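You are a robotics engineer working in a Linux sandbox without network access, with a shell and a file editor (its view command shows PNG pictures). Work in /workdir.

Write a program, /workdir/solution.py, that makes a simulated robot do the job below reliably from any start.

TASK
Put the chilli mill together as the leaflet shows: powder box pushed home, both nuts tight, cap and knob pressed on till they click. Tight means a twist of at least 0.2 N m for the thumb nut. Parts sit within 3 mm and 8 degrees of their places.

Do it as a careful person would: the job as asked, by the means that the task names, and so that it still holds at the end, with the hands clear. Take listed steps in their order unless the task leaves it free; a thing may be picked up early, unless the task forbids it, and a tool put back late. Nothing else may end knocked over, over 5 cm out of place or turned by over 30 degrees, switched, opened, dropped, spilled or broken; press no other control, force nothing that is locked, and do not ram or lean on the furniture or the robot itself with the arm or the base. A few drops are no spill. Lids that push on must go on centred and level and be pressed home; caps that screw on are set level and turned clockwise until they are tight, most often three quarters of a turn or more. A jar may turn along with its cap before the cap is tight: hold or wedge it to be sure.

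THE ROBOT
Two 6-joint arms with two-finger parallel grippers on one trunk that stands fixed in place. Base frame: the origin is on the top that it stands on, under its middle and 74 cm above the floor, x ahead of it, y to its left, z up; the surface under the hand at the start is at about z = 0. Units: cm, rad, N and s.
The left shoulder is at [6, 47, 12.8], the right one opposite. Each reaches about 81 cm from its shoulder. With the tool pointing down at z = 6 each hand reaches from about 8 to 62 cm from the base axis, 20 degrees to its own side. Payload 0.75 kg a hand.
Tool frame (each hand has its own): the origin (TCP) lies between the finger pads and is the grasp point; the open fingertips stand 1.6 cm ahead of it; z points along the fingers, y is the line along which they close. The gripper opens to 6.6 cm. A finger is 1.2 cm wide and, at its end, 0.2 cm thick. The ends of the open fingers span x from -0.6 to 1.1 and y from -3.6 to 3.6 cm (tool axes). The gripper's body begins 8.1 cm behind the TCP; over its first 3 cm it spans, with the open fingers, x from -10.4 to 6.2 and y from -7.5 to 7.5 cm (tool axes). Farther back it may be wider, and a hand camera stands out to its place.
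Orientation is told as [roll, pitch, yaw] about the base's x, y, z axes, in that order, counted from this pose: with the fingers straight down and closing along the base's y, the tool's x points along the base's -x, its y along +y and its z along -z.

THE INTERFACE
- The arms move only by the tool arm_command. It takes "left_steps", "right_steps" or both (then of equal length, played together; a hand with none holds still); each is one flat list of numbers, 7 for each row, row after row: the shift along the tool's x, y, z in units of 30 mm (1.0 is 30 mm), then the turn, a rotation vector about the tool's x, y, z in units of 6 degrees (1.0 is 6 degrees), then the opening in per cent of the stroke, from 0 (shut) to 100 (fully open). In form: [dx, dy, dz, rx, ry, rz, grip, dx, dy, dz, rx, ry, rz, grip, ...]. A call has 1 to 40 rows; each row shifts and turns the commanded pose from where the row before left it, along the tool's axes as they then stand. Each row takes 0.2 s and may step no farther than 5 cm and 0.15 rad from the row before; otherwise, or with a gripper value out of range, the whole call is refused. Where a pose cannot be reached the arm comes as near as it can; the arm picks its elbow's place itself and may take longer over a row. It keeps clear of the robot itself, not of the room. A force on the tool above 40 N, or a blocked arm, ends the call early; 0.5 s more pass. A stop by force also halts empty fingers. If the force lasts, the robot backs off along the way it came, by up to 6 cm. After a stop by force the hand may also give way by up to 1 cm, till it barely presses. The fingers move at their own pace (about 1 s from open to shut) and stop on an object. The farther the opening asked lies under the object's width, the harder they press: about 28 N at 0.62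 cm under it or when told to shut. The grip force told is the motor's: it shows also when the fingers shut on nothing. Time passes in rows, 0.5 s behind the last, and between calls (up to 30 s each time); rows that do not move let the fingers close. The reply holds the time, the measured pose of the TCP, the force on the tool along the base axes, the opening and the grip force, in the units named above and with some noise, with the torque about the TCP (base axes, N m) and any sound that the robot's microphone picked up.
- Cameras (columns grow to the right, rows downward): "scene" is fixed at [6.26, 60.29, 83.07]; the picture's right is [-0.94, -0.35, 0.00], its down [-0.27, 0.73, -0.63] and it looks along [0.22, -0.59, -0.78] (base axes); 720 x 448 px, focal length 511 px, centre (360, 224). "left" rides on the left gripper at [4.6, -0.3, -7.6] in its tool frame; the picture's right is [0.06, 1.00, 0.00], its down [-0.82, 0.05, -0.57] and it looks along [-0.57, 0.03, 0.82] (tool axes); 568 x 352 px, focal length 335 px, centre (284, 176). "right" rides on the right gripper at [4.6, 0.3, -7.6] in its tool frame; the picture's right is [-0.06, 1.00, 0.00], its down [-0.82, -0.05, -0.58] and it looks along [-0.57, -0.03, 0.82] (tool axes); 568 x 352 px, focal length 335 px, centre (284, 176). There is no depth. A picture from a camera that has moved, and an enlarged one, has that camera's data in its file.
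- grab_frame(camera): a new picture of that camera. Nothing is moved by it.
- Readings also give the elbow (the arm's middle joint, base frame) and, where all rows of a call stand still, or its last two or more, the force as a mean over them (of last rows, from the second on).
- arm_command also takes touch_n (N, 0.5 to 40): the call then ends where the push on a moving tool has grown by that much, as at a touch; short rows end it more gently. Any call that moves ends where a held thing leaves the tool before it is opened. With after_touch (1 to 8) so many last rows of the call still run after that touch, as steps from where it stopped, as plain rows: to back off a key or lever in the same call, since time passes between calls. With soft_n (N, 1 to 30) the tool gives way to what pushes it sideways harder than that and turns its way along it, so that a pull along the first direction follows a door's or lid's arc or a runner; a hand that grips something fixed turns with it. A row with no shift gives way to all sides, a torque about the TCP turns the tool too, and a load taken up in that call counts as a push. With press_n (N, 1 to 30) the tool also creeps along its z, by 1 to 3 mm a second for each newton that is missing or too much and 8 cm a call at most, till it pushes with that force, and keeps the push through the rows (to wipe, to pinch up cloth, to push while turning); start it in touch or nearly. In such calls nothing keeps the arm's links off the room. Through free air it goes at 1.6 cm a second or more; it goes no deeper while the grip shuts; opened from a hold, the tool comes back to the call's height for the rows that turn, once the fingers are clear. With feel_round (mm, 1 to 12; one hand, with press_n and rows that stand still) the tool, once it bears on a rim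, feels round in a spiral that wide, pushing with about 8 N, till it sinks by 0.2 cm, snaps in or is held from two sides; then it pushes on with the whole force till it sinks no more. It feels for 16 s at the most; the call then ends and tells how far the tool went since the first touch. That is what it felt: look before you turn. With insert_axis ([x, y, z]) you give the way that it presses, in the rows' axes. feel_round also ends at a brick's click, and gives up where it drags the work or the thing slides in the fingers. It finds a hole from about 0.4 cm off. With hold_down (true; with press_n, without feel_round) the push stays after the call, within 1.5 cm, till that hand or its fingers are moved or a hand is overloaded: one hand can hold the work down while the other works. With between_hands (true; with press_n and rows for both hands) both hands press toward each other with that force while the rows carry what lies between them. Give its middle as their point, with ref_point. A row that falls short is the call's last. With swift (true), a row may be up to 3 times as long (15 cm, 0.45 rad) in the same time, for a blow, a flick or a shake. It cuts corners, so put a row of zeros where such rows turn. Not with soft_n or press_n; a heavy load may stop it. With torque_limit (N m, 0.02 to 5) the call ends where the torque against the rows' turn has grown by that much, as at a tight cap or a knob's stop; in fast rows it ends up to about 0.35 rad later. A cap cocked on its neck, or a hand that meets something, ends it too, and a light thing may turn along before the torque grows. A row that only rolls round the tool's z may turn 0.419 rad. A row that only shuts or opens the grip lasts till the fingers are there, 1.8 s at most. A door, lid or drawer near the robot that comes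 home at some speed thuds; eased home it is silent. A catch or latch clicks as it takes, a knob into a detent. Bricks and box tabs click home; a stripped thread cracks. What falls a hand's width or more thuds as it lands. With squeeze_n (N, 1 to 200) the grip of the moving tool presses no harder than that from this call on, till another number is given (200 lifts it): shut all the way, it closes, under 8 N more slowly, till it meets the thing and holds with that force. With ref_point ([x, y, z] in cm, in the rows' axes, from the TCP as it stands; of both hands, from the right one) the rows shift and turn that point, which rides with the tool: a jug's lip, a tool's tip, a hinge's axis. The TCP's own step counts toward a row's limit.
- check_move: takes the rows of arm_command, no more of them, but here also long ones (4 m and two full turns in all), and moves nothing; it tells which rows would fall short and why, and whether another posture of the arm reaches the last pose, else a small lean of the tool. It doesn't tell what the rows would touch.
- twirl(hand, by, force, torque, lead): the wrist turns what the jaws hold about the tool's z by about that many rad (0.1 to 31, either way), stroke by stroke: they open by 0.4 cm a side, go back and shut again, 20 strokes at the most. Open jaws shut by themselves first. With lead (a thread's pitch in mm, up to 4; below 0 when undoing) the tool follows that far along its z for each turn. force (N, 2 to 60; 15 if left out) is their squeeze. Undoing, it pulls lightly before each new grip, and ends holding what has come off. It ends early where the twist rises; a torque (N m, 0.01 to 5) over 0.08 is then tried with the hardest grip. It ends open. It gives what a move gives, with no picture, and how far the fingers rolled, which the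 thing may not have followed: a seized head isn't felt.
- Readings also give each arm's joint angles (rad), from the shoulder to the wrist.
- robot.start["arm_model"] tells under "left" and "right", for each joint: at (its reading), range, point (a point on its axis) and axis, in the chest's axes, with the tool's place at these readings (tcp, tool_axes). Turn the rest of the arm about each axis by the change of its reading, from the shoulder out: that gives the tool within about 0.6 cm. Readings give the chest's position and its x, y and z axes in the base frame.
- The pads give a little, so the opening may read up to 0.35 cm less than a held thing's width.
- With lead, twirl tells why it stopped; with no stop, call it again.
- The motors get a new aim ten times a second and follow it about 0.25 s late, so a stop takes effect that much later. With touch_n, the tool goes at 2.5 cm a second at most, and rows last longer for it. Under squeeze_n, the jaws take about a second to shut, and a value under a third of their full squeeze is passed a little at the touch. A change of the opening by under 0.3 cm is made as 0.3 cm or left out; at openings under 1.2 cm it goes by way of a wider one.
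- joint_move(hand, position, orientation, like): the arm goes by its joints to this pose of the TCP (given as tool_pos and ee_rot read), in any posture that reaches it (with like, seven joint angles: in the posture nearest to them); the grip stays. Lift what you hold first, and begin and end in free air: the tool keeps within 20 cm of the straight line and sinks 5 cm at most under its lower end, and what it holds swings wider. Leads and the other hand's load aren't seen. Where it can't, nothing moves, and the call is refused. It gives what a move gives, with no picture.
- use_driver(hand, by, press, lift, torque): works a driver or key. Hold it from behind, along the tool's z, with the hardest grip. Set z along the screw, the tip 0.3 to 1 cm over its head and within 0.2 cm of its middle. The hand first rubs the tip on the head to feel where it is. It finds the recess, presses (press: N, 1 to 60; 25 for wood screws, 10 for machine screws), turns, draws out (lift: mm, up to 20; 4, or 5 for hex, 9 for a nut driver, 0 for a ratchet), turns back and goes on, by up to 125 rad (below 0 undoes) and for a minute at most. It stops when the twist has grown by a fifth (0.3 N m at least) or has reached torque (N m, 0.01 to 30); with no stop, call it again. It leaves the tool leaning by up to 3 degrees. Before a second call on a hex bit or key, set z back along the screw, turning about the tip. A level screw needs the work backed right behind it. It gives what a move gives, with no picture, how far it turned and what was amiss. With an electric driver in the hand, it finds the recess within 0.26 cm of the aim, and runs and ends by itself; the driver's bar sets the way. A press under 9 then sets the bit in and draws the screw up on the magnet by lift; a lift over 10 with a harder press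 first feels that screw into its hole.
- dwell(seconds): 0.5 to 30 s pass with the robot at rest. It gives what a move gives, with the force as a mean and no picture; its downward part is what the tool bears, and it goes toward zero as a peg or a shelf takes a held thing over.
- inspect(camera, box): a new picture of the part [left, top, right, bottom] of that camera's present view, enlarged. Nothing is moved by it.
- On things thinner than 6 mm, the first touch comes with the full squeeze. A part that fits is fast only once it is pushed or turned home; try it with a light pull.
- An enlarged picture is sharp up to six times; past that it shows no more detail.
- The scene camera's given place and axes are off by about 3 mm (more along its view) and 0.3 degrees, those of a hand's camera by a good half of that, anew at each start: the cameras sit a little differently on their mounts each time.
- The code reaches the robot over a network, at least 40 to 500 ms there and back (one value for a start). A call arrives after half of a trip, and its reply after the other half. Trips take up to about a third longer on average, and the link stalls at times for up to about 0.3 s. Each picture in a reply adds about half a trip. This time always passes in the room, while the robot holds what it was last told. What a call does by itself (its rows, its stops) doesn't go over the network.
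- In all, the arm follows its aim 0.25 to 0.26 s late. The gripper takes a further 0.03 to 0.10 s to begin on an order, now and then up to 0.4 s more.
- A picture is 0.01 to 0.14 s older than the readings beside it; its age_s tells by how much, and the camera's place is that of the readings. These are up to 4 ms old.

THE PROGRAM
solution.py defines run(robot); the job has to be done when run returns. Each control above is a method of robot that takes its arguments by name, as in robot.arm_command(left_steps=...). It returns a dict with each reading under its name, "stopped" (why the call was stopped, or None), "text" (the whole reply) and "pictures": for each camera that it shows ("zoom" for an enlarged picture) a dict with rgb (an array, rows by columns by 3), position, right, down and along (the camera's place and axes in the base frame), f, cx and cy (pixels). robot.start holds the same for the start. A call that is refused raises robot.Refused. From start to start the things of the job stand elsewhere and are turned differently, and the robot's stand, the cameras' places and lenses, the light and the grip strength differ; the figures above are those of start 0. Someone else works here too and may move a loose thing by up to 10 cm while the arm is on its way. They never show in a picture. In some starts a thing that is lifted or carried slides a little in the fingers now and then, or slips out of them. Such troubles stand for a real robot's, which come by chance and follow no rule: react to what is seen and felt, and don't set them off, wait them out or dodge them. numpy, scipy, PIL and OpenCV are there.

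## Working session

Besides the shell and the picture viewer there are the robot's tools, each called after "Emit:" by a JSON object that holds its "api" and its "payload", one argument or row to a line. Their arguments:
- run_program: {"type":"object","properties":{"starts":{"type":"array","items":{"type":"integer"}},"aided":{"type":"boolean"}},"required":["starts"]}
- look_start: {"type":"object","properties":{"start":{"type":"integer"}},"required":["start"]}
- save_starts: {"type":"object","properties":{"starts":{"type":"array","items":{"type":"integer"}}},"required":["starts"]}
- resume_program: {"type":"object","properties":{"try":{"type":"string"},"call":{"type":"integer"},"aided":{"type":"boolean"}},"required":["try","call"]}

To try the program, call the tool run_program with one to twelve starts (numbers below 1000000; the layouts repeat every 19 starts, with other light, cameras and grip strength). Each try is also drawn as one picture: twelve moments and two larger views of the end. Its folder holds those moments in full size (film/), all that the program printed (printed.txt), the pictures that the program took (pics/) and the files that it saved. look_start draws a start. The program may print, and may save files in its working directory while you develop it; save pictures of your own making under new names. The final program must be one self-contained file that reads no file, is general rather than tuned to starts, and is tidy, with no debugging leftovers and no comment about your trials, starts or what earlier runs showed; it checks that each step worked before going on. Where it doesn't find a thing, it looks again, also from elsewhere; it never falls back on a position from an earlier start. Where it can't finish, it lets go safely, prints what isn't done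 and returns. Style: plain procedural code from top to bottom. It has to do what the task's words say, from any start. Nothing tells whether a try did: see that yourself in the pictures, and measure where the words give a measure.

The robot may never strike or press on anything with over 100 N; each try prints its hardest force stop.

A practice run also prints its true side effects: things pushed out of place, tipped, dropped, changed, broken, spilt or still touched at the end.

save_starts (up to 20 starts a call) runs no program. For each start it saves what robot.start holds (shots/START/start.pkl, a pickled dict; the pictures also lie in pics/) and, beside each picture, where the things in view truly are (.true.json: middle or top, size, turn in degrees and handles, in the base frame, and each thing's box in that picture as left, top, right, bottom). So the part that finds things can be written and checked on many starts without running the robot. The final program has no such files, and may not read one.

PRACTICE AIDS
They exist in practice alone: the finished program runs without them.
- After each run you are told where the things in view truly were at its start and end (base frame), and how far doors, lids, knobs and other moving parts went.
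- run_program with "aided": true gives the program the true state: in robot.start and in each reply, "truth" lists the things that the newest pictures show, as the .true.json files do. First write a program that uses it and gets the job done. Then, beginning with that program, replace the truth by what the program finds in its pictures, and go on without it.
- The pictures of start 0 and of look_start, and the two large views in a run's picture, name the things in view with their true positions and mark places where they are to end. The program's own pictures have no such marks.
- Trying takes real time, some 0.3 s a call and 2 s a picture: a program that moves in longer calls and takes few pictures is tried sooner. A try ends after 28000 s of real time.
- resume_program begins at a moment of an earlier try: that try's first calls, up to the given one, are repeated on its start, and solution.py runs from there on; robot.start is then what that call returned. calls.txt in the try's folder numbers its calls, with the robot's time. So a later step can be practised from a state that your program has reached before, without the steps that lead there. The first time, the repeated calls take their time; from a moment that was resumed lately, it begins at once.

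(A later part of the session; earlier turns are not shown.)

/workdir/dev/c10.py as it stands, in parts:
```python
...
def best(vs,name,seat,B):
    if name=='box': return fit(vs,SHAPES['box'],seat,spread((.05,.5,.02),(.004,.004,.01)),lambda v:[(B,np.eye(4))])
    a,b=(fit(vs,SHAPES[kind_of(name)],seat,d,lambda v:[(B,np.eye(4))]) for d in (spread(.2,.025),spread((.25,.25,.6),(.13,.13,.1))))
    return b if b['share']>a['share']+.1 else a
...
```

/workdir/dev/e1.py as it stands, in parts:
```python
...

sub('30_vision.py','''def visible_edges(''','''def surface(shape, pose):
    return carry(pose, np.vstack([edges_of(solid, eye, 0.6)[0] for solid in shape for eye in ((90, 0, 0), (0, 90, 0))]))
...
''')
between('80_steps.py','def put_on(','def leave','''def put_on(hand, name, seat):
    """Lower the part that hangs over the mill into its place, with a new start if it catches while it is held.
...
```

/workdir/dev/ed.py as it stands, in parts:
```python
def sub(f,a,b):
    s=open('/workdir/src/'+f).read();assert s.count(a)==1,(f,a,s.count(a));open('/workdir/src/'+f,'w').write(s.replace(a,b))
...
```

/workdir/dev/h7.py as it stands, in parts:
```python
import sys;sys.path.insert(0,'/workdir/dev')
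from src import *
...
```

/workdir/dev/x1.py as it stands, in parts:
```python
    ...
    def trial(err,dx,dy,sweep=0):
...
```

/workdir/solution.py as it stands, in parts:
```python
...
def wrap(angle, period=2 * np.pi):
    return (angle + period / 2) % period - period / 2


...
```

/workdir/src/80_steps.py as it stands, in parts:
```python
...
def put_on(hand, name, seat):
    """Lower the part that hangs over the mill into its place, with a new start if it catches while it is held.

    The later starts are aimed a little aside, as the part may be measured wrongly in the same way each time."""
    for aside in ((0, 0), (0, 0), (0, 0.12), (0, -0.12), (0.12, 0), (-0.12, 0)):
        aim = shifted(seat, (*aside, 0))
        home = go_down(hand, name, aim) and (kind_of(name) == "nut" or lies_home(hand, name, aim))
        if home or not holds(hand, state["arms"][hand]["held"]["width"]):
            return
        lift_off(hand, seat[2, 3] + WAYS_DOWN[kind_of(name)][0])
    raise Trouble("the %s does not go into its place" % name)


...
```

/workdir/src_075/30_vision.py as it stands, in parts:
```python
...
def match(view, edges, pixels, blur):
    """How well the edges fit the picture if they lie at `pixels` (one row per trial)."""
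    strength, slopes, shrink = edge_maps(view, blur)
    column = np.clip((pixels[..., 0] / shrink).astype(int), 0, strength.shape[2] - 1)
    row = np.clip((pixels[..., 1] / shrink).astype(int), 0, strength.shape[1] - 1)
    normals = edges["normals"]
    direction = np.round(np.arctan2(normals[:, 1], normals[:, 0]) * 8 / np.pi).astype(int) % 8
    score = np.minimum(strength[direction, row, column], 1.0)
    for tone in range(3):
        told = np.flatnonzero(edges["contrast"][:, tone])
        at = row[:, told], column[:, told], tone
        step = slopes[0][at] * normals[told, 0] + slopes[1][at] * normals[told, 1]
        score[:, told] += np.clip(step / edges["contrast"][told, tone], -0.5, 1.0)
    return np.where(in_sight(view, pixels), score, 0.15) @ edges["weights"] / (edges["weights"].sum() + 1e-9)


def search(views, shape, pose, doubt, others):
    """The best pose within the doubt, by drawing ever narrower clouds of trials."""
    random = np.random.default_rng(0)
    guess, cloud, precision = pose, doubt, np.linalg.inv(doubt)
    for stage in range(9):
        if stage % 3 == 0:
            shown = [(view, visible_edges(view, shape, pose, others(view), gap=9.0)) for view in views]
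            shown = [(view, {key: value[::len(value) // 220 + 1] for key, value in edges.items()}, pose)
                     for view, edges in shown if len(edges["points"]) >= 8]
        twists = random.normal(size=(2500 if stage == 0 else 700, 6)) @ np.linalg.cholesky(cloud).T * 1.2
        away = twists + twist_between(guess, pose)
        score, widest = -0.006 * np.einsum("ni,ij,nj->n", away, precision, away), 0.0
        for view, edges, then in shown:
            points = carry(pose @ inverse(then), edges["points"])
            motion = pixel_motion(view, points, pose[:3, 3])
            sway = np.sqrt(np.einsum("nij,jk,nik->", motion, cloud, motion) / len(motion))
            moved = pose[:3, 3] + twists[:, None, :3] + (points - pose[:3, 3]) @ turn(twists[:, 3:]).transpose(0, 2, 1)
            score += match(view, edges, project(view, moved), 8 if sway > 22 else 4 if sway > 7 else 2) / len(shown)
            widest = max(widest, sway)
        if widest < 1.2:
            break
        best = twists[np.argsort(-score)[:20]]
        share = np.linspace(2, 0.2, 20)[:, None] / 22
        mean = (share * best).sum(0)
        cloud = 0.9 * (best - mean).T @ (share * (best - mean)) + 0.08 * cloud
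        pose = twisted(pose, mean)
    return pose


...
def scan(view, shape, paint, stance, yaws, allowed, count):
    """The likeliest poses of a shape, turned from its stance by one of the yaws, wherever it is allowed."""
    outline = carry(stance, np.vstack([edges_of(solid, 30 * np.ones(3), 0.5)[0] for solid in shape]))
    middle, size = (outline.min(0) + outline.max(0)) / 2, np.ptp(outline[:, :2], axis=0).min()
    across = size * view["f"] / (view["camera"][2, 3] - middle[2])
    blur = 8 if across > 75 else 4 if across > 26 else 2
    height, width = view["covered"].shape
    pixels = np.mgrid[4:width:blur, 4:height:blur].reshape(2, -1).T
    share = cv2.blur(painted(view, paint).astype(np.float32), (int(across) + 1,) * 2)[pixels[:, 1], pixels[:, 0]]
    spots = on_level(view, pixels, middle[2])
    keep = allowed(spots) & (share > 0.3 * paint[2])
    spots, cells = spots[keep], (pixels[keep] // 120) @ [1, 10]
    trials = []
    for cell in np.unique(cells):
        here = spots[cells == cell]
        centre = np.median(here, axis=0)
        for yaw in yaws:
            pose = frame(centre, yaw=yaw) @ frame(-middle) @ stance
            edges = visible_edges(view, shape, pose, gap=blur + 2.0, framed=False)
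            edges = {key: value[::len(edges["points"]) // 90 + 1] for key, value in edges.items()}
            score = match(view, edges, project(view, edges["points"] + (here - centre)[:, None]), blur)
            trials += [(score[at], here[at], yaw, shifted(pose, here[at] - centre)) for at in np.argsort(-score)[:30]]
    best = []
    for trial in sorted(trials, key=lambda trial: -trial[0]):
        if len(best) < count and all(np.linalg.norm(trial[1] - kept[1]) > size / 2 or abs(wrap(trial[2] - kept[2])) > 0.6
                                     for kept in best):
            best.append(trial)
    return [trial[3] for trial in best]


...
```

```bash
cd /workdir; grep -E "==|DROP|TROUBLE|  ! |grasp|AGAIN|LIFT|Error" runs/078_start213/log.txt | cut -c1-170
```

```text
 159   236   grasp ring 4.2 True shut 4.03 short -0.24
 180   264   LIFTOFF
 205   292 == ring REL [0. 0.] y-67 t0 z[7.7, 9.8]
 223   318   grasp hopper 0.25 True shut 0.24 short -0.22
 251   354 == hopper REL [0.07 0.12] y-36 t0 z[8.5, 13.3]
 268   383   grasp bar 2.4 True shut 2.35 short 0.01
 306   430 == bar REL [-0.03  0.1 ] y0 t0 z[13.8, 14.5]
 324   455   grasp first nut 2.6 True shut 2.42 short -0.14
 421   600 == first nut REL [-15.14  14.7 ] y104 t0 z[0.4, 1.8] [-5.63  0.05] y38 t0 z[14.5, 15.9]
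 435   620   grasp second nut 2.6 True shut 2.42 short 0.06
 539   774 == second nut REL [ 5.63 -0.05] y-143 t0 z[14.5, 15.9] [-5.51 -0.02] y39 t0 z[14.5, 15.9]
 554   796   grasp spacer 1.9 True shut 1.68 short -0.08
 561   806 #### DROP spacer (0.04 -0.05 20.28 y157.4 t0.6)
 569   814 == spacer REL [ 0.03 -0.1 ] y68 t0 z[14.5, 16.5]
 596   874   grasp crank 0.7 True shut 0.58 short -0.24
 624   930   grasp crank 2.0 True shut 1.97 short 0.08
 632   942 #### DROP crank (-0.03 0.02 20.04 y-0.1 t0.2)
 644   950   AGAIN
 654   968   LIFTOFF
 697  1018 == crank REL [-0.    3.64] y90 t4 z[16.1, 19.3]
 711  1040   grasp cap 1.8 True shut 1.58 short 0.03
 719  1051 #### DROP cap (0.01 0.08 20.23 y157.6 t0.2)
 750  1086    ! arm_command {} ['heard: snap'] None
 756  1094 == cap REL [-0.03  0.1 ] y67 t1 z[18.2, 20.2]
 772  1116   grasp knob 2.65 True shut 2.52 short 0.07
 782  1130 #### DROP knob (0.02 7.20 19.72 y157.6 t0.5)
 799  1154    ! arm_command {'squeeze_n': 200} ['heard: snap'] None
 807  1172 == knob REL [0.02 7.18] y80 t4 z[16.7, 20.5]
```

```bash
cd /workdir; cat > /tmp/e.py <<'EOF'
import sys
sys.path.insert(0,'/workdir/dev')
from ed import *
sub('30_vision.py','(one row per trial)','(one row for each guess)')
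sub('30_vision.py','ever narrower clouds of trials','ever narrower clouds of guesses')
sub('30_vision.py','    trials = []\n','    guesses = []\n')
sub('30_vision.py','            trials += [','            guesses += [')
sub('30_vision.py','''    for trial in sorted(trials, key=lambda trial: -trial[0]):
        if len(best) < count and all(np.linalg.norm(trial[1] - kept[1]) > size / 2 or abs(wrap(trial[2] - kept[2])) > 0.6
                                     for kept in best):
            best.append(trial)
    return [trial[3] for trial in best]
''','''    for guess in sorted(guesses, key=lambda guess: -guess[0]):
        if len(best) < count and all(np.linalg.norm(guess[1] - kept[1]) > size / 2 or abs(wrap(guess[2] - kept[2])) > 0.6
                                     for kept in best):
            best.append(guess)
    return [guess[3] for guess in best]
''')
sub('80_steps.py','''    """Lower the part that hangs over the mill into its place, with a new start if it catches while it is held.

    The later starts are aimed a little aside, as the part may be measured wrongly in the same way each time."""''',
'''    """Lower the part that hangs over the mill into its place; lift it and lower it anew if it catches while it is held.

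    From the third time on it is aimed a little aside, as it may be measured wrongly in the same way each time."""''')
EOF
python3 /tmp/e.py; ./build.sh; awk 'length>126{print FNR": "length}' solution.py
python3 - <<'EOF'
import ast,re,collections
s=open('/workdir/solution.py').read();t=ast.parse(s)
names=collections.Counter(n.id for n in ast.walk(t) if isinstance(n,ast.Name) and isinstance(n.ctx,ast.Load))
for n in t.body:
    if isinstance(n,(ast.FunctionDef,ast.ClassDef)) and not names[n.name]: print('unused',n.name)
    if isinstance(n,ast.Assign):
        for x in ast.walk(n.targets[0]):
            if isinstance(x,ast.Name) and not names[x.id]: print('unused',x.id)
for f in ast.walk(t):
    if isinstance(f,ast.FunctionDef):
        ld={n.id for n in ast.walk(f) if isinstance(n,ast.Name) and isinstance(n.ctx,ast.Load)}
        st={n.id for n in ast.walk(f) if isinstance(n,ast.Name) and isinstance(n.ctx,ast.Store)}|{a.arg for a in f.args.args}
        if st-ld-{'_'}: print(f.name,'unused local',st-ld-{'_'})
EOF
grep -n -i -E "trial|debug|open\(|pickle|truth|print\(|\bruns?\b|earlier" solution.py | cut -c1-150; python3 -m pyflakes solution.py 2>&1 | head
```

```text
2284 solution.py
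unused run
568:    """The places where something small and grey shows best: those whose edges, away from any colour, run all ways."""
1349:        if all(np.linalg.norm((place - earlier)[:2]) > 1.2 for earlier in studied):
1386:                if any(np.linalg.norm((pose - earlier)[:3, 3]) < 2 for earlier in missed[:index])]
2096:    """Run the nut down its stud in long strokes of the wrist and tighten it; tells the twist that it has taken."""
2268:def run(robot):
2276:        print("The mill is put together.")
2278:        print("Stopped: %s. Not done: %s." % (trouble, ", ".join(step[0] for step in to_do)))
2284:            print("The %s hand is not clear: %s." % (hand, trouble))
python3.13: No module named pyflakes
```

```bash
cd /workdir; rm -rf src_079; cp -r src src_079; cp solution.py solution_079.py; md5sum solution.py
```

```text
87e80002d03287740b71895e6718f13f  solution.py
```

Emit:
{"api": "run_program", "payload": {
  "starts": [214,216,217,218,222]
}}

```text
start 214: the program ran to its end; ended at 1048 s after 775 calls; force stops 0; side effects: none; picture: runs/079_start214/film.png
truly, at the start (base frame, cm): chilli mill middle [28.2, 2.1, 7.9], turned 156.0 degrees; powder box middle [24.5, 23.3, 2.4], turned -92.0 degrees; burr spindle middle [38.5, 20.3, 7.5], turned -92.0 degrees; ring burr middle [24.1, 35.4, 1.5], turned -92.0 degrees; brass hopper middle [36.5, 33.4, 2.8], turned -92.0 degrees; red bridge bar middle [40.0, -21.0, 1.6], turned -90.0 degrees; white spacer middle [24.0, -29.0, 1.4], turned -90.0 degrees; black crank middle [40.8, -36.9, 2.3], turned -86.0 degrees; thumb nut middle [24.0, -16.0, 1.1], turned -90.0 degrees; thumb nut middle [24.0, -22.5, 1.1], turned -90.0 degrees; domed cap middle [24.0, -35.0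, 1.4], turned -90.0 degrees; wooden crank knob middle [33.5, -34.0, 2.2], turned -90.0 degrees; crank tray middle [31.5, -26.0, 0.7], turned -90.0 degrees; leaflet middle [57.9, -1.3, 13.3], turned -89.0 degrees; burr tray middle [30.9, 30.6, 1.2], turned -92.0 degrees
truly, at the end (base frame, cm): chilli mill middle [17.8, -0.8, 7.9], turned 168.0 degrees; powder box middle [18.2, 1.2, 3.5], turned 168.0 degrees; burr spindle middle [17.8, -0.9, 12.8], turned -12.0 degrees; ring burr middle [17.9, -0.8, 8.8], turned -82.0 degrees; brass hopper middle [17.9, -0.9, 10.9], turned 121.0 degrees; red bridge bar middle [17.8, -0.9, 14.1], turned 168.0 degrees; white spacer middle [17.8, -0.9, 15.5], turned -148.0 degrees; black crank middle [17.1, -4.4, 17.7], turned -102.0 degrees; thumb nut middle [12.3, 0.4, 15.2], turned 25.0 degrees; thumb nut middle [23.3, -2.0, 15.2], turned -154.0 degrees; domed cap middle [17.8, -1.0, 19.2], turned -127.0 degrees; wooden crank knob middle [16.4, -7.9, 18.6], turned -124.0 degrees; burr tray middle [30.9, 30.6, 1.2], turned -92.0 degrees; crank tray middle [31.5, -26.0, 0.7], turned -90.0 degrees; top lunch tin middle [15.5, -68.5, 2.3], turned -90.0 degrees
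The mill is put together.

start 216: the program ran to its end; ended at 1002 s after 801 calls; force stops 0; side effects: none; picture: runs/079_start216/film.png
truly, at the start (base frame, cm): chilli mill middle [36.8, -6.8, 7.9], turned -92.0 degrees; powder box middle [31.2, 12.2, 2.4], turned -90.0 degrees; burr spindle middle [45.3, 9.9, 7.5], turned -90.0 degrees; ring burr middle [30.2, 24.2, 1.5], turned -90.0 degrees; brass hopper middle [42.7, 22.8, 2.8], turned -90.0 degrees; red bridge bar middle [45.0, -31.0, 1.6], turned -90.0 degrees; white spacer middle [29.0, -39.0, 1.4], turned -90.0 degrees; black crank middle [48.3, -46.5, 2.5], turned 1.0 degrees; thumb nut middle [29.0, -32.5, 1.1], turned -90.0 degrees; domed cap middle [29.0, -45.0, 1.4], turned -90.0 degrees; wooden crank knob middle [38.5, -44.0, 2.2], turned -90.0 degrees; crank tray middle [36.5, -36.0, 0.7], turned -90.0 degrees; burr tray middle [37.2, 19.8, 1.2], turned -90.0 degrees; leaflet middle [63.4, -7.0, 13.3], turned -92.0 degrees
truly, at the end (base frame, cm): chilli mill middle [16.7, -1.3, 7.9], turned 168.0 degrees; burr spindle middle [16.7, -1.3, 12.8], turned 168.0 degrees; ring burr middle [16.7, -1.3, 8.8], turned 124.0 degrees; brass hopper middle [16.7, -1.2, 10.9], turned 128.0 degrees; red bridge bar middle [16.6, -1.2, 14.1], turned -12.0 degrees; white spacer middle [16.7, -1.3, 15.5], turned -147.0 degrees; black crank middle [16.0, -4.7, 17.7], turned -102.0 degrees; thumb nut middle [11.2, -0.1, 15.2], turned 24.0 degrees; thumb nut middle [22.1, -2.5, 15.2], turned -157.0 degrees; domed cap middle [16.7, -1.3, 19.2], turned -112.0 degrees; wooden crank knob middle [15.2, -8.2, 18.7], turned -103.0 degrees; crank tray middle [36.5, -36.0, 0.7],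 turned -90.0 degrees; burr tray middle [37.2, 19.8, 1.2], turned -90.0 degrees
The mill is put together.

start 217: the program ran to its end; ended at 1028 s after 809 calls; force stops 0; side effects: none; picture: runs/079_start217/film.png
truly, at the start (base frame, cm): chilli mill middle [30.7, 3.5, 7.9], turned -98.0 degrees; powder box middle [26.1, 24.3, 2.4], turned -90.0 degrees; burr spindle middle [40.2, 21.8, 7.5], turned -90.0 degrees; ring burr middle [25.3, 36.3, 1.5], turned -90.0 degrees; brass hopper middle [37.8, 34.8, 2.8], turned -90.0 degrees; red bridge bar middle [40.5, -20.5, 1.6], turned -90.0 degrees; white spacer middle [24.5, -28.5, 1.4], turned -90.0 degrees; black crank middle [34.3, -41.8, 2.6], turned -121.0 degrees; thumb nut middle [24.5, -15.5, 1.1], turned -90.0 degrees; thumb nut middle [24.5, -22.0, 1.1], turned -90.0 degrees; domed cap middle [24.6, -34.5, 1.4], turned -90.0 degrees; wooden crank knob middle [34.1, -33.5, 2.2], turned -90.0 degrees; crank tray middle [32.0, -25.5, 0.7], turned -90.0 degrees; leaflet middle [57.7, 2.6, 13.3], turned -90.0 degrees; burr tray middle [32.3, 31.8, 1.2], turned -90.0 degrees
truly, at the end (base frame, cm): chilli mill middle [19.4, -1.0, 7.9], turned 171.0 degrees; powder box middle [19.7, 1.1, 3.5], turned 171.0 degrees; burr spindle middle [19.4, -1.0, 12.8], turned -9.0 degrees; ring burr middle [19.4, -0.9, 8.8], turned -77.0 degrees; brass hopper middle [19.5, -0.9, 10.9], turned 130.0 degrees; red bridge bar middle [19.4, -1.0, 14.1], turned 171.0 degrees; white spacer middle [19.4, -1.0, 15.5], turned -146.0 degrees; black crank middle [18.9, -4.5, 17.7], turned -99.0 degrees; thumb nut middle [13.9, -0.1, 15.2], turned -61.0 degrees; thumb nut middle [24.9, -1.9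, 15.2], turned -150.0 degrees; domed cap middle [19.4, -1.1, 19.2], turned -145.0 degrees; wooden crank knob middle [18.4, -8.1, 18.6], turned -116.0 degrees; burr tray middle [32.2, 31.8, 1.2], turned -90.0 degrees; crank tray middle [32.0, -25.5, 0.7], turned -90.0 degrees; top lunch tin middle [15.5, -68.5, 2.3], turned -90.0 degrees
The mill is put together.

start 218: the program ran to its end; ended at 1113 s after 817 calls; force stops 0; side effects: none; picture: runs/079_start218/film.png
truly, at the start (base frame, cm): chilli mill middle [31.2, 2.5, 7.9], turned -7.0 degrees; powder box middle [24.6, 23.7, 2.4], turned -91.0 degrees; burr spindle middle [38.6, 20.9, 7.5], turned -91.0 degrees; ring burr middle [23.9, 35.7, 1.5], turned -91.0 degrees; brass hopper middle [36.3, 34.0, 2.8], turned -91.0 degrees; red bridge bar middle [40.0, -23.2, 1.6], turned -92.0 degrees; white spacer middle [23.7, -30.6, 1.4], turned -92.0 degrees; black crank middle [40.8, -36.9, 1.8], turned 97.0 degrees; thumb nut middle [24.3, -17.6, 1.1], turned -92.0 degrees; thumb nut middle [24.0, -24.1, 1.1], turned -92.0 degrees; domed cap middle [23.5, -36.6, 1.4], turned -92.0 degrees; wooden crank knob middle [33.0, -36.0, 2.2], turned -92.0 degrees; crank tray middle [31.3, -27.9, 0.7], turned -92.0 degrees; leaflet middle [57.7, 1.6, 13.3], turned -91.0 degrees; burr tray middle [30.8, 31.1, 1.2], turned -91.0 degrees
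truly, at the end (base frame, cm): chilli mill middle [18.3, -0.7, 7.9], turned 174.0 degrees; powder box middle [18.4, 1.4, 3.5], turned 174.0 degrees; burr spindle middle [18.2, -0.7, 12.8], turned 174.0 degrees; ring burr middle [18.2, -0.6, 8.8], turned -79.0 degrees; brass hopper middle [18.2, -0.6, 10.9], turned 132.0 degrees; red bridge bar middle [18.2, -0.7, 14.1], turned 174.0 degrees; white spacer middle [18.2, -0.7, 15.5], turned -153.0 degrees; black crank middle [17.9, -4.3, 17.7], turned -96.0 degrees; thumb nut middle [12.7, -0.1, 15.2], turned -150.0 degrees; thumb nut middle [23.8, -1.3, 15.2], turned 169.0 degrees; domed cap middle [18.2, -0.8, 19.2], turned -119.0 degrees; wooden crank knob middle [17.5, -7.9, 18.6], turned -114.0 degrees; burr tray middle [30.8, 31.1, 1.2], turned -91.0 degrees; crank tray middle [31.3, -27.9, 0.7], turned -92.0 degrees; top lunch tin middle [15.5, -68.5, 2.3], turned -90.0 degrees
truly, parts that move: brown mailer left inner wall turns from 90 (shut) to 0 (open) degrees: 0 at the start, 0 to 0 on the way, 0 at the end
The mill is put together.

start 222: the program ran to its end; ended at 1034 s after 820 calls; force stops 0; side effects: none; picture: runs/079_start222/film.png
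truly, at the start (base frame, cm): chilli mill middle [37.4, 8.2, 7.9], turned 79.0 degrees; powder box middle [25.0, 27.8, 2.4], turned -93.0 degrees; burr spindle middle [39.0, 24.6, 7.5], turned -93.0 degrees; ring burr middle [24.8, 39.8, 1.5], turned -93.0 degrees; brass hopper middle [37.2, 37.7, 2.8], turned -93.0 degrees; red bridge bar middle [39.7, -14.6, 1.6], turned -87.0 degrees; white spacer middle [24.1, -23.4, 1.4], turned -87.0 degrees; black crank middle [31.2, -18.4, 2.4], turned 72.0 degrees; thumb nut middle [23.4, -10.4, 1.1], turned -87.0 degrees; thumb nut middle [23.8, -16.9, 1.1], turned -87.0 degrees; domed cap middle [24.4, -29.4, 1.4], turned -87.0 degrees; wooden crank knob middle [33.8, -27.9, 2.2], turned -87.0 degrees; crank tray middle [31.4, -20.1, 0.7], turned -87.0 degrees; burr tray middle [31.5, 35.0, 1.2], turned -93.0 degrees; leaflet middle [57.8, 7.6, 13.3], turned -90.0 degrees
truly, at the end (base frame, cm): chilli mill middle [17.6, 2.2, 7.9], turned -178.0 degrees; powder box middle [17.4, 4.3, 3.5], turned -178.0 degrees; burr spindle middle [17.7, 2.1, 12.8], turned -176.0 degrees; ring burr middle [17.6, 2.2, 8.8], turned 138.0 degrees; brass hopper middle [17.6, 2.2, 10.9], turned 140.0 degrees; red bridge bar middle [17.7, 2.1, 14.1], turned -178.0 degrees; white spacer middle [17.7, 2.1, 15.5], turned -125.0 degrees; black crank middle [17.9, -1.4, 17.7], turned -86.0 degrees; thumb nut middle [12.0, 1.9, 15.2], turned -49.0 degrees; thumb nut middle [23.2, 2.4, 15.2], turned -175.0 degrees; domed cap middle [17.7, 2.0, 19.2], turned -130.0 degrees; wooden crank knob middle [18.2, -5.0, 18.6], turned -102.0 degrees; burr tray middle [31.5, 35.0, 1.2], turned -93.0 degrees; crank tray middle [31.4, -20.1, 0.7], turned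 -87.0 degrees; top lunch tin middle [15.5, -63.5, 2.3], turned -90.0 degrees; rice tin middle [1.5, -63.5, 2.3], turned -90.0 degrees
The mill is put together.
```

```bash
cd /workdir; md5sum solution.py solution_079.py; ls runs/079_start216 runs/079_start216/film; ls runs/079_start216/pics | tail -12; ls runs/079_start216/pics | wc -l; head -c 600 runs/079_start216/calls.txt; echo; cut -d' ' -f4- runs/079_*/calls.txt | sort | uniq -c | sort -rn | head
```

```text
87e80002d03287740b71895e6718f13f  solution.py
87e80002d03287740b71895e6718f13f  solution_079.py
runs/079_start216:
calls.txt
film
film.png
pics
printed.txt
solution.py

runs/079_start216/film:
00_0s.png
01_38s.png
02_76s.png
03_113s.png
04_158s.png
05_223s.png
06_356s.png
07_491s.png
08_640s.png
09_753s.png
10_880s.png
11_1002s.png
840_right.json
840_right.png
842_right.json
842_right.png
853_zoom.json
853_zoom.png
854_right.json
854_right.png
855_zoom.json
855_zoom.png
856_right.json
856_right.png
402
1 1.8 s arm_command
2 1.9 s grab_frame
3 4.7 s arm_command
4 4.8 s grab_frame
5 7.6 s arm_command
6 7.6 s grab_frame
7 11.1 s arm_command
8 11.1 s grab_frame
9 14.1 s arm_command
10 14.2 s grab_frame
11 17.1 s arm_command
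12 17.1 s grab_frame
13 20.4 s arm_command
14 20.4 s grab_frame
15 22.7 s arm_command
16 22.7 s grab_frame
17 25.8 s arm_command
18 25.8 s grab_frame
19 28.6 s arm_command
20 28.7 s grab_frame
21 33.0 s arm_command
22 33.0 s grab_frame
23 34.9 s arm_command
24 34.9 s grab_frame
25 35.9 s arm_command
26 36.7 s arm_command
27 38.4 s arm_command
28 39.4 s arm_command
29 42.2 s a
   3019 arm_command
    732 grab_frame
    271 inspect
```

View /workdir/runs/079_start216/film.png

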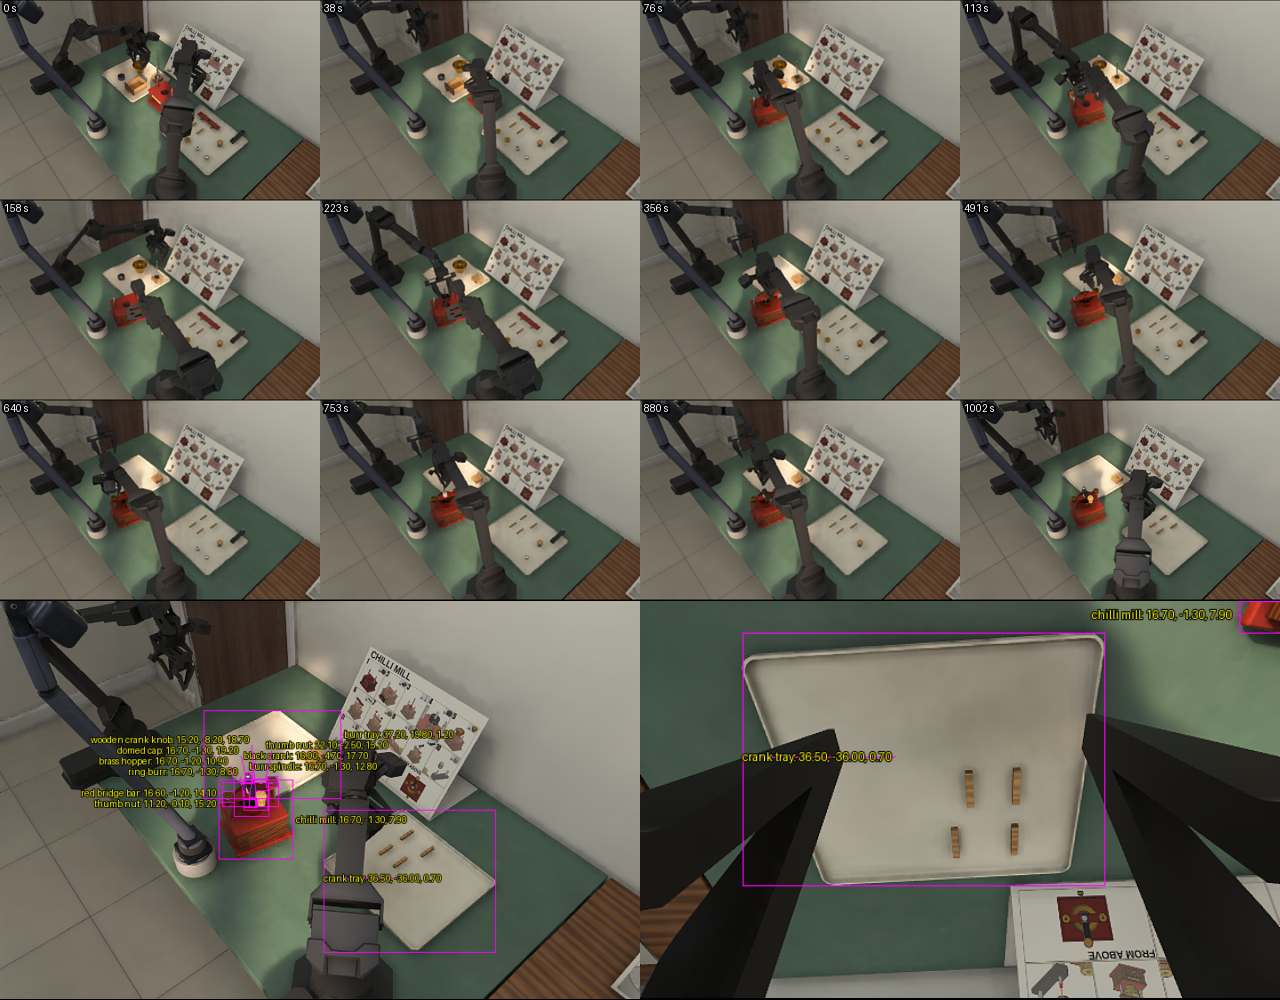

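```bash
cd /workdir; md5sum solution.py solution_079.py; ls runs | tail -8; ls runs/079_start216/pics | wc -l; free -m; df -h /workdir | tail -1
```

```text
87e80002d03287740b71895e6718f13f  solution.py
87e80002d03287740b71895e6718f13f  solution_079.py
076_start213
077_start213
078_start213
079_start214
079_start216
079_start217
079_start218
079_start222
402
               total        used        free      shared  buff/cache   available
Mem:            3984         347        3654          13         212        3636
Swap:              0           0           0
/dev/vda        252G   19G   63G  23% /
```

Emit:
{"api": "run_program", "payload": {
  "starts": [219,220,221,223,224]
}}

```text
start 219: the program ran to its end; ended at 1134 s after 841 calls; force stops 0; side effects: none; picture: runs/080_start219/film.png
truly, at the start (base frame, cm): chilli mill middle [31.2, 9.6, 7.9], turned -27.0 degrees; powder box middle [24.2, 30.3, 2.4], turned -93.0 degrees; burr spindle middle [38.2, 26.9, 7.5], turned -93.0 degrees; ring burr middle [24.1, 42.3, 1.5], turned -93.0 degrees; brass hopper middle [36.5, 40.0, 2.8], turned -93.0 degrees; red bridge bar middle [40.0, -16.0, 1.6], turned -90.0 degrees; white spacer middle [24.0, -24.0, 1.4], turned -90.0 degrees; black crank middle [40.4, -34.4, 1.8], turned 171.0 degrees; thumb nut middle [24.0, -11.0, 1.1], turned -90.0 degrees; thumb nut middle [24.0, -17.5, 1.1], turned -90.0 degrees; domed cap middle [24.0, -30.0, 1.4], turned -90.0 degrees; wooden crank knob middle [33.5, -29.0, 2.2], turned -90.0 degrees; burr tray middle [30.8, 37.4, 1.2], turned -93.0 degrees; crank tray middle [31.5, -21.0, 0.7], turned -90.0 degrees; leaflet middle [58.6, 8.0, 13.3], turned -91.0 degrees
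truly, at the end (base frame, cm): chilli mill middle [17.9, 1.3, 7.9], turned 178.0 degrees; powder box middle [17.9, 3.4, 3.5], turned 178.0 degrees; burr spindle middle [17.9, 1.3, 12.8], turned -4.0 degrees; ring burr middle [17.9, 1.3, 8.8], turned -96.0 degrees; brass hopper middle [18.0, 1.4, 10.9], turned 133.0 degrees; red bridge bar middle [17.9, 1.3, 14.1], turned 178.0 degrees; white spacer middle [17.9, 1.3, 15.5], turned -137.0 degrees; black crank middle [17.7, -2.3, 17.7], turned -94.0 degrees; thumb nut middle [12.3, 1.6, 15.2], turned -56.0 degrees; thumb nut middle [23.5, 1.1, 15.2], turned -169.0 degrees; domed cap middle [17.9, 1.2, 19.2], turned -136.0 degrees; wooden crank knob middle [17.5, -5.9, 18.6], turned -113.0 degrees; burr tray middle [30.8, 37.4, 1.2], turned -93.0 degrees; crank tray middle [31.5, -21.0, 0.7], turned -90.0 degrees; top lunch tin middle [15.5, -63.5, 2.3], turned -90.0 degrees; rice tin middle [1.5, -63.5, 2.3], turned -90.0 degrees
The mill is put together.

start 220: the program ran to its end; ended at 1247 s after 813 calls; force stops 0; side effects: none; picture: runs/080_start220/film.png
truly, at the start (base frame, cm): chilli mill middle [26.5, -4.8, 7.9], turned -58.0 degrees; powder box middle [25.0, 15.2, 2.4], turned -89.0 degrees; burr spindle middle [39.2, 13.0, 7.5], turned -89.0 degrees; ring burr middle [23.8, 27.1, 1.5], turned -89.0 degrees; brass hopper middle [36.4, 25.9, 2.8], turned -89.0 degrees; red bridge bar middle [40.0, -31.0, 1.6], turned -90.0 degrees; white spacer middle [24.0, -39.0, 1.4], turned -90.0 degrees; black crank middle [42.6, -44.0, 1.8], turned -71.0 degrees; thumb nut middle [24.0, -26.0, 1.1], turned -90.0 degrees; thumb nut middle [24.0, -32.5, 1.1], turned -90.0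 degrees; domed cap middle [24.0, -45.0, 1.4], turned -90.0 degrees; wooden crank knob middle [33.5, -44.0, 2.2], turned -90.0 degrees; crank tray middle [31.5, -36.0, 0.7], turned -90.0 degrees; burr tray middle [30.9, 22.8, 1.2], turned -89.0 degrees; leaflet middle [58.5, -6.1, 13.3], turned -89.0 degrees
truly, at the end (base frame, cm): chilli mill middle [19.0, -1.5, 7.9], turned 164.0 degrees; powder box middle [19.6, 0.5, 3.5], turned 164.0 degrees; burr spindle middle [19.0, -1.5, 12.8], turned -105.0 degrees; ring burr middle [19.0, -1.4, 8.8], turned 122.0 degrees; brass hopper middle [18.9, -1.3, 10.9], turned 152.0 degrees; red bridge bar middle [19.0, -1.4, 14.1], turned 164.0 degrees; white spacer middle [19.0, -1.5, 15.5], turned -149.0 degrees; black crank middle [18.1, -4.9, 17.7], turned -105.0 degrees; thumb nut middle [24.4, -3.0, 15.2], turned 173.0 degrees; thumb nut middle [13.6, 0.0, 15.2], turned 21.0 degrees; domed cap middle [19.0, -1.5, 19.2], turned -103.0 degrees; wooden crank knob middle [17.2, -8.3, 18.7], turned -104.0 degrees; crank tray middle [31.6, -36.0, 0.7], turned -90.0 degrees; burr tray middle [30.9, 22.8, 1.2], turned -89.0 degrees
The mill is put together.

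start 221: the program ran to its end; ended at 1021 s after 799 calls; force stops 0; side effects: none; picture: runs/080_start221/film.png
truly, at the start (base frame, cm): chilli mill middle [33.4, 5.9, 7.9], turned 138.0 degrees; powder box middle [30.4, 25.5, 2.4], turned -90.0 degrees; ring burr middle [29.5, 37.5, 1.5], turned -90.0 degrees; brass hopper middle [42.0, 36.0, 2.8], turned -90.0 degrees; red bridge bar middle [45.1, -22.8, 1.6], turned -92.0 degrees; white spacer middle [28.9, -30.3, 1.4], turned -92.0 degrees; black crank middle [37.7, -21.5, 2.6], turned -92.0 degrees; thumb nut middle [29.3, -17.3, 1.1], turned -92.0 degrees; thumb nut middle [29.1, -23.8, 1.1], turned -92.0 degrees; domed cap middle [28.7, -36.3, 1.4], turned -92.0 degrees; wooden crank knob middle [38.2, -35.6, 2.2], turned -92.0 degrees; crank tray middle [36.5, -27.6, 0.7], turned -92.0 degrees; burr tray middle [36.5, 33.0, 1.2], turned -90.0 degrees; leaflet middle [62.6, 2.9, 13.3], turned -91.0 degrees
truly, at the end (base frame, cm): chilli mill middle [18.2, -0.9, 7.9], turned 174.0 degrees; powder box middle [18.3, 1.2, 3.5], turned 174.0 degrees; burr spindle middle [18.2, -0.9, 12.8], turned -6.0 degrees; ring burr middle [18.2, -0.9, 8.8], turned -77.0 degrees; brass hopper middle [18.2, -0.9, 10.9], turned 133.0 degrees; red bridge bar middle [18.2, -0.9, 14.1], turned 174.0 degrees; white spacer middle [18.2, -0.9, 15.5], turned -144.0 degrees; black crank middle [17.9, -4.4, 17.7], turned -96.0 degrees; thumb nut middle [12.7, -0.3, 15.2], turned -150.0 degrees; thumb nut middle [23.8, -1.5, 15.2], turned -152.0 degrees; domed cap middle [18.2, -1.0, 19.2], turned -124.0 degrees; wooden crank knob middle [17.5, -8.0, 18.7], turned -119.0 degrees; crank tray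 middle [36.5, -27.5, 0.7], turned -92.0 degrees; burr tray middle [36.5, 33.0, 1.2], turned -90.0 degrees; top lunch tin middle [20.5, -68.5, 2.3], turned -90.0 degrees
The mill is put together.

start 223: the program ran to its end; ended at 1360 s after 828 calls; force stops 0; side effects: none; picture: runs/080_start223/film.png
truly, at the start (base frame, cm): chilli mill middle [37.4, 4.2, 7.9], turned -102.0 degrees; powder box middle [25.3, 25.3, 2.4], turned -92.0 degrees; burr spindle middle [39.3, 22.3, 7.5], turned -92.0 degrees; ring burr middle [24.8, 37.3, 1.5], turned -92.0 degrees; brass hopper middle [37.3, 35.4, 2.8], turned -92.0 degrees; red bridge bar middle [40.0, -21.0, 1.6], turned -90.0 degrees; white spacer middle [24.0, -29.0, 1.4], turned -90.0 degrees; black crank middle [34.9, -43.3, 2.4], turned -110.0 degrees; thumb nut middle [24.0, -16.0, 1.1], turned -90.0 degrees; thumb nut middle [24.0, -22.5, 1.1], turned -90.0 degrees; domed cap middle [24.0, -35.0, 1.4], turned -90.0 degrees; wooden crank knob middle [33.5, -34.0, 2.2], turned -90.0 degrees; crank tray middle [31.5, -26.0, 0.7], turned -90.0 degrees; burr tray middle [31.7, 32.6, 1.2], turned -92.0 degrees; leaflet middle [57.6, 3.2, 13.3], turned -90.0 degrees
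truly, at the end (base frame, cm): chilli mill middle [18.9, -1.0, 7.9], turned 164.0 degrees; powder box middle [19.4, 1.1, 3.5], turned 164.0 degrees; burr spindle middle [18.8, -1.0, 12.8], turned -17.0 degrees; ring burr middle [18.8, -1.0, 8.8], turned -91.0 degrees; brass hopper middle [18.8, -1.1, 10.9], turned 121.0 degrees; red bridge bar middle [18.9, -1.0, 14.1], turned 165.0 degrees; white spacer middle [18.8, -1.0, 15.5], turned 32.0 degrees; black crank middle [17.9, -4.3, 17.7], turned -107.0 degrees; thumb nut middle [13.5, 0.6, 15.2], turned 85.0 degrees; thumb nut middle [24.2, -2.5, 15.2], turned -138.0 degrees; domed cap middle [18.8, -1.0, 19.2], turned 26.0 degrees; wooden crank knob middle [16.8, -7.8, 18.6], turned 56.0 degrees; burr tray middle [31.7, 32.6, 1.2], turned -92.0 degrees; crank tray middle [31.5, -26.0, 0.7], turned -90.0 degrees; top lunch tin middle [15.5, -68.5, 2.3], turned -90.0 degrees
The mill is put together.

start 224: the program ran to its end; ended at 1273 s after 795 calls; force stops 0; side effects: none; picture: runs/080_start224/film.png
truly, at the start (base frame, cm): chilli mill middle [38.7, -2.6, 7.9], turned 141.0 degrees; powder box middle [30.1, 20.6, 2.4], turned -91.0 degrees; burr spindle middle [44.1, 17.9, 7.5], turned -91.0 degrees; ring burr middle [29.3, 32.6, 1.5], turned -91.0 degrees; brass hopper middle [41.8, 30.9, 2.8], turned -91.0 degrees; red bridge bar middle [45.0, -26.0, 1.6], turned -90.0 degrees; white spacer middle [29.0, -34.0, 1.4], turned -90.0 degrees; black crank middle [30.9, -44.8, 1.8], turned 1.0 degrees; thumb nut middle [29.0, -21.0, 1.1], turned -90.0 degrees; thumb nut middle [29.0, -27.5, 1.1], turned -90.0 degrees; domed cap middle [29.0, -40.0, 1.4], turned -90.0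 degrees; wooden crank knob middle [38.5, -39.0, 2.2], turned -90.0 degrees; crank tray middle [36.5, -31.0, 0.7], turned -90.0 degrees; burr tray middle [36.3, 28.0, 1.2], turned -91.0 degrees; leaflet middle [62.4, -4.1, 13.3], turned -89.0 degrees
truly, at the end (base frame, cm): chilli mill middle [18.8, -0.9, 7.9], turned 171.0 degrees; powder box middle [19.1, 1.2, 3.5], turned 171.0 degrees; burr spindle middle [18.9, -0.9, 12.8], turned 171.0 degrees; ring burr middle [18.9, -0.9, 8.8], turned 110.0 degrees; brass hopper middle [18.9, -0.9, 10.9], turned 133.0 degrees; red bridge bar middle [18.9, -0.9, 14.1], turned 171.0 degrees; white spacer middle [18.9, -0.9, 15.5], turned -122.0 degrees; black crank middle [18.4, -4.4, 17.7], turned -99.0 degrees; thumb nut middle [13.3, 0.0, 15.2], turned 27.0 degrees; thumb nut middle [24.4, -1.7, 15.2], turned -125.0 degrees; domed cap middle [18.9, -0.9, 19.2], turned -126.0 degrees; wooden crank knob middle [17.8, -7.9, 18.7], turned -115.0 degrees; crank tray middle [36.5, -31.0, 0.7], turned -90.0 degrees; burr tray middle [36.3, 28.0, 1.2], turned -91.0 degrees
The mill is put together.
```

```bash
cd /workdir; md5sum solution.py solution_079.py; for r in runs/079_start* runs/080_start*; do echo "== $r"; ls $r | tr '\n' ' '; echo; cat $r/printed.txt; wc -l < $r/calls.txt; done; head -30 runs/080_start219/calls.txt | cut -c1-220
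```

```text
87e80002d03287740b71895e6718f13f  solution.py
87e80002d03287740b71895e6718f13f  solution_079.py
== runs/079_start214
calls.txt film film.png pics printed.txt solution.py 
The mill is put together.
775
== runs/079_start216
calls.txt film film.png pics printed.txt solution.py 
The mill is put together.
801
== runs/079_start217
calls.txt film film.png pics printed.txt solution.py 
The mill is put together.
809
== runs/079_start218
calls.txt film film.png pics printed.txt solution.py 
The mill is put together.
817
== runs/079_start222
calls.txt film film.png pics printed.txt solution.py 
The mill is put together.
820
== runs/080_start219
calls.txt film film.png pics printed.txt solution.py 
The mill is put together.
841
== runs/080_start220
calls.txt film film.png pics printed.txt solution.py 
The mill is put together.
813
== runs/080_start221
calls.txt film film.png pics printed.txt solution.py 
The mill is put together.
799
== runs/080_start223
calls.txt film film.png pics printed.txt solution.py 
The mill is put together.
828
== runs/080_start224
calls.txt film film.png pics printed.txt solution.py 
The mill is put together.
795
1 2.7 s arm_command
2 2.8 s grab_frame
3 5.0 s arm_command
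4 5.1 s grab_frame
5 8.2 s arm_command
6 8.3 s grab_frame
7 14.2 s arm_command
8 14.3 s grab_frame
9 17.7 s arm_command
10 17.8 s grab_frame
11 20.8 s arm_command
12 20.9 s grab_frame
13 24.4 s arm_command
14 24.6 s grab_frame
15 28.0 s arm_command
16 28.1 s grab_frame
17 31.4 s arm_command
18 31.5 s grab_frame
19 34.7 s arm_command
20 34.8 s grab_frame
21 38.8 s arm_command
22 38.9 s grab_frame
23 40.9 s arm_command
24 41.0 s grab_frame
25 42.2 s arm_command
26 43.0 s arm_command
27 44.9 s arm_command
28 46.5 s arm_command
29 49.3 s arm_command
30 49.5 s grab_frame
```

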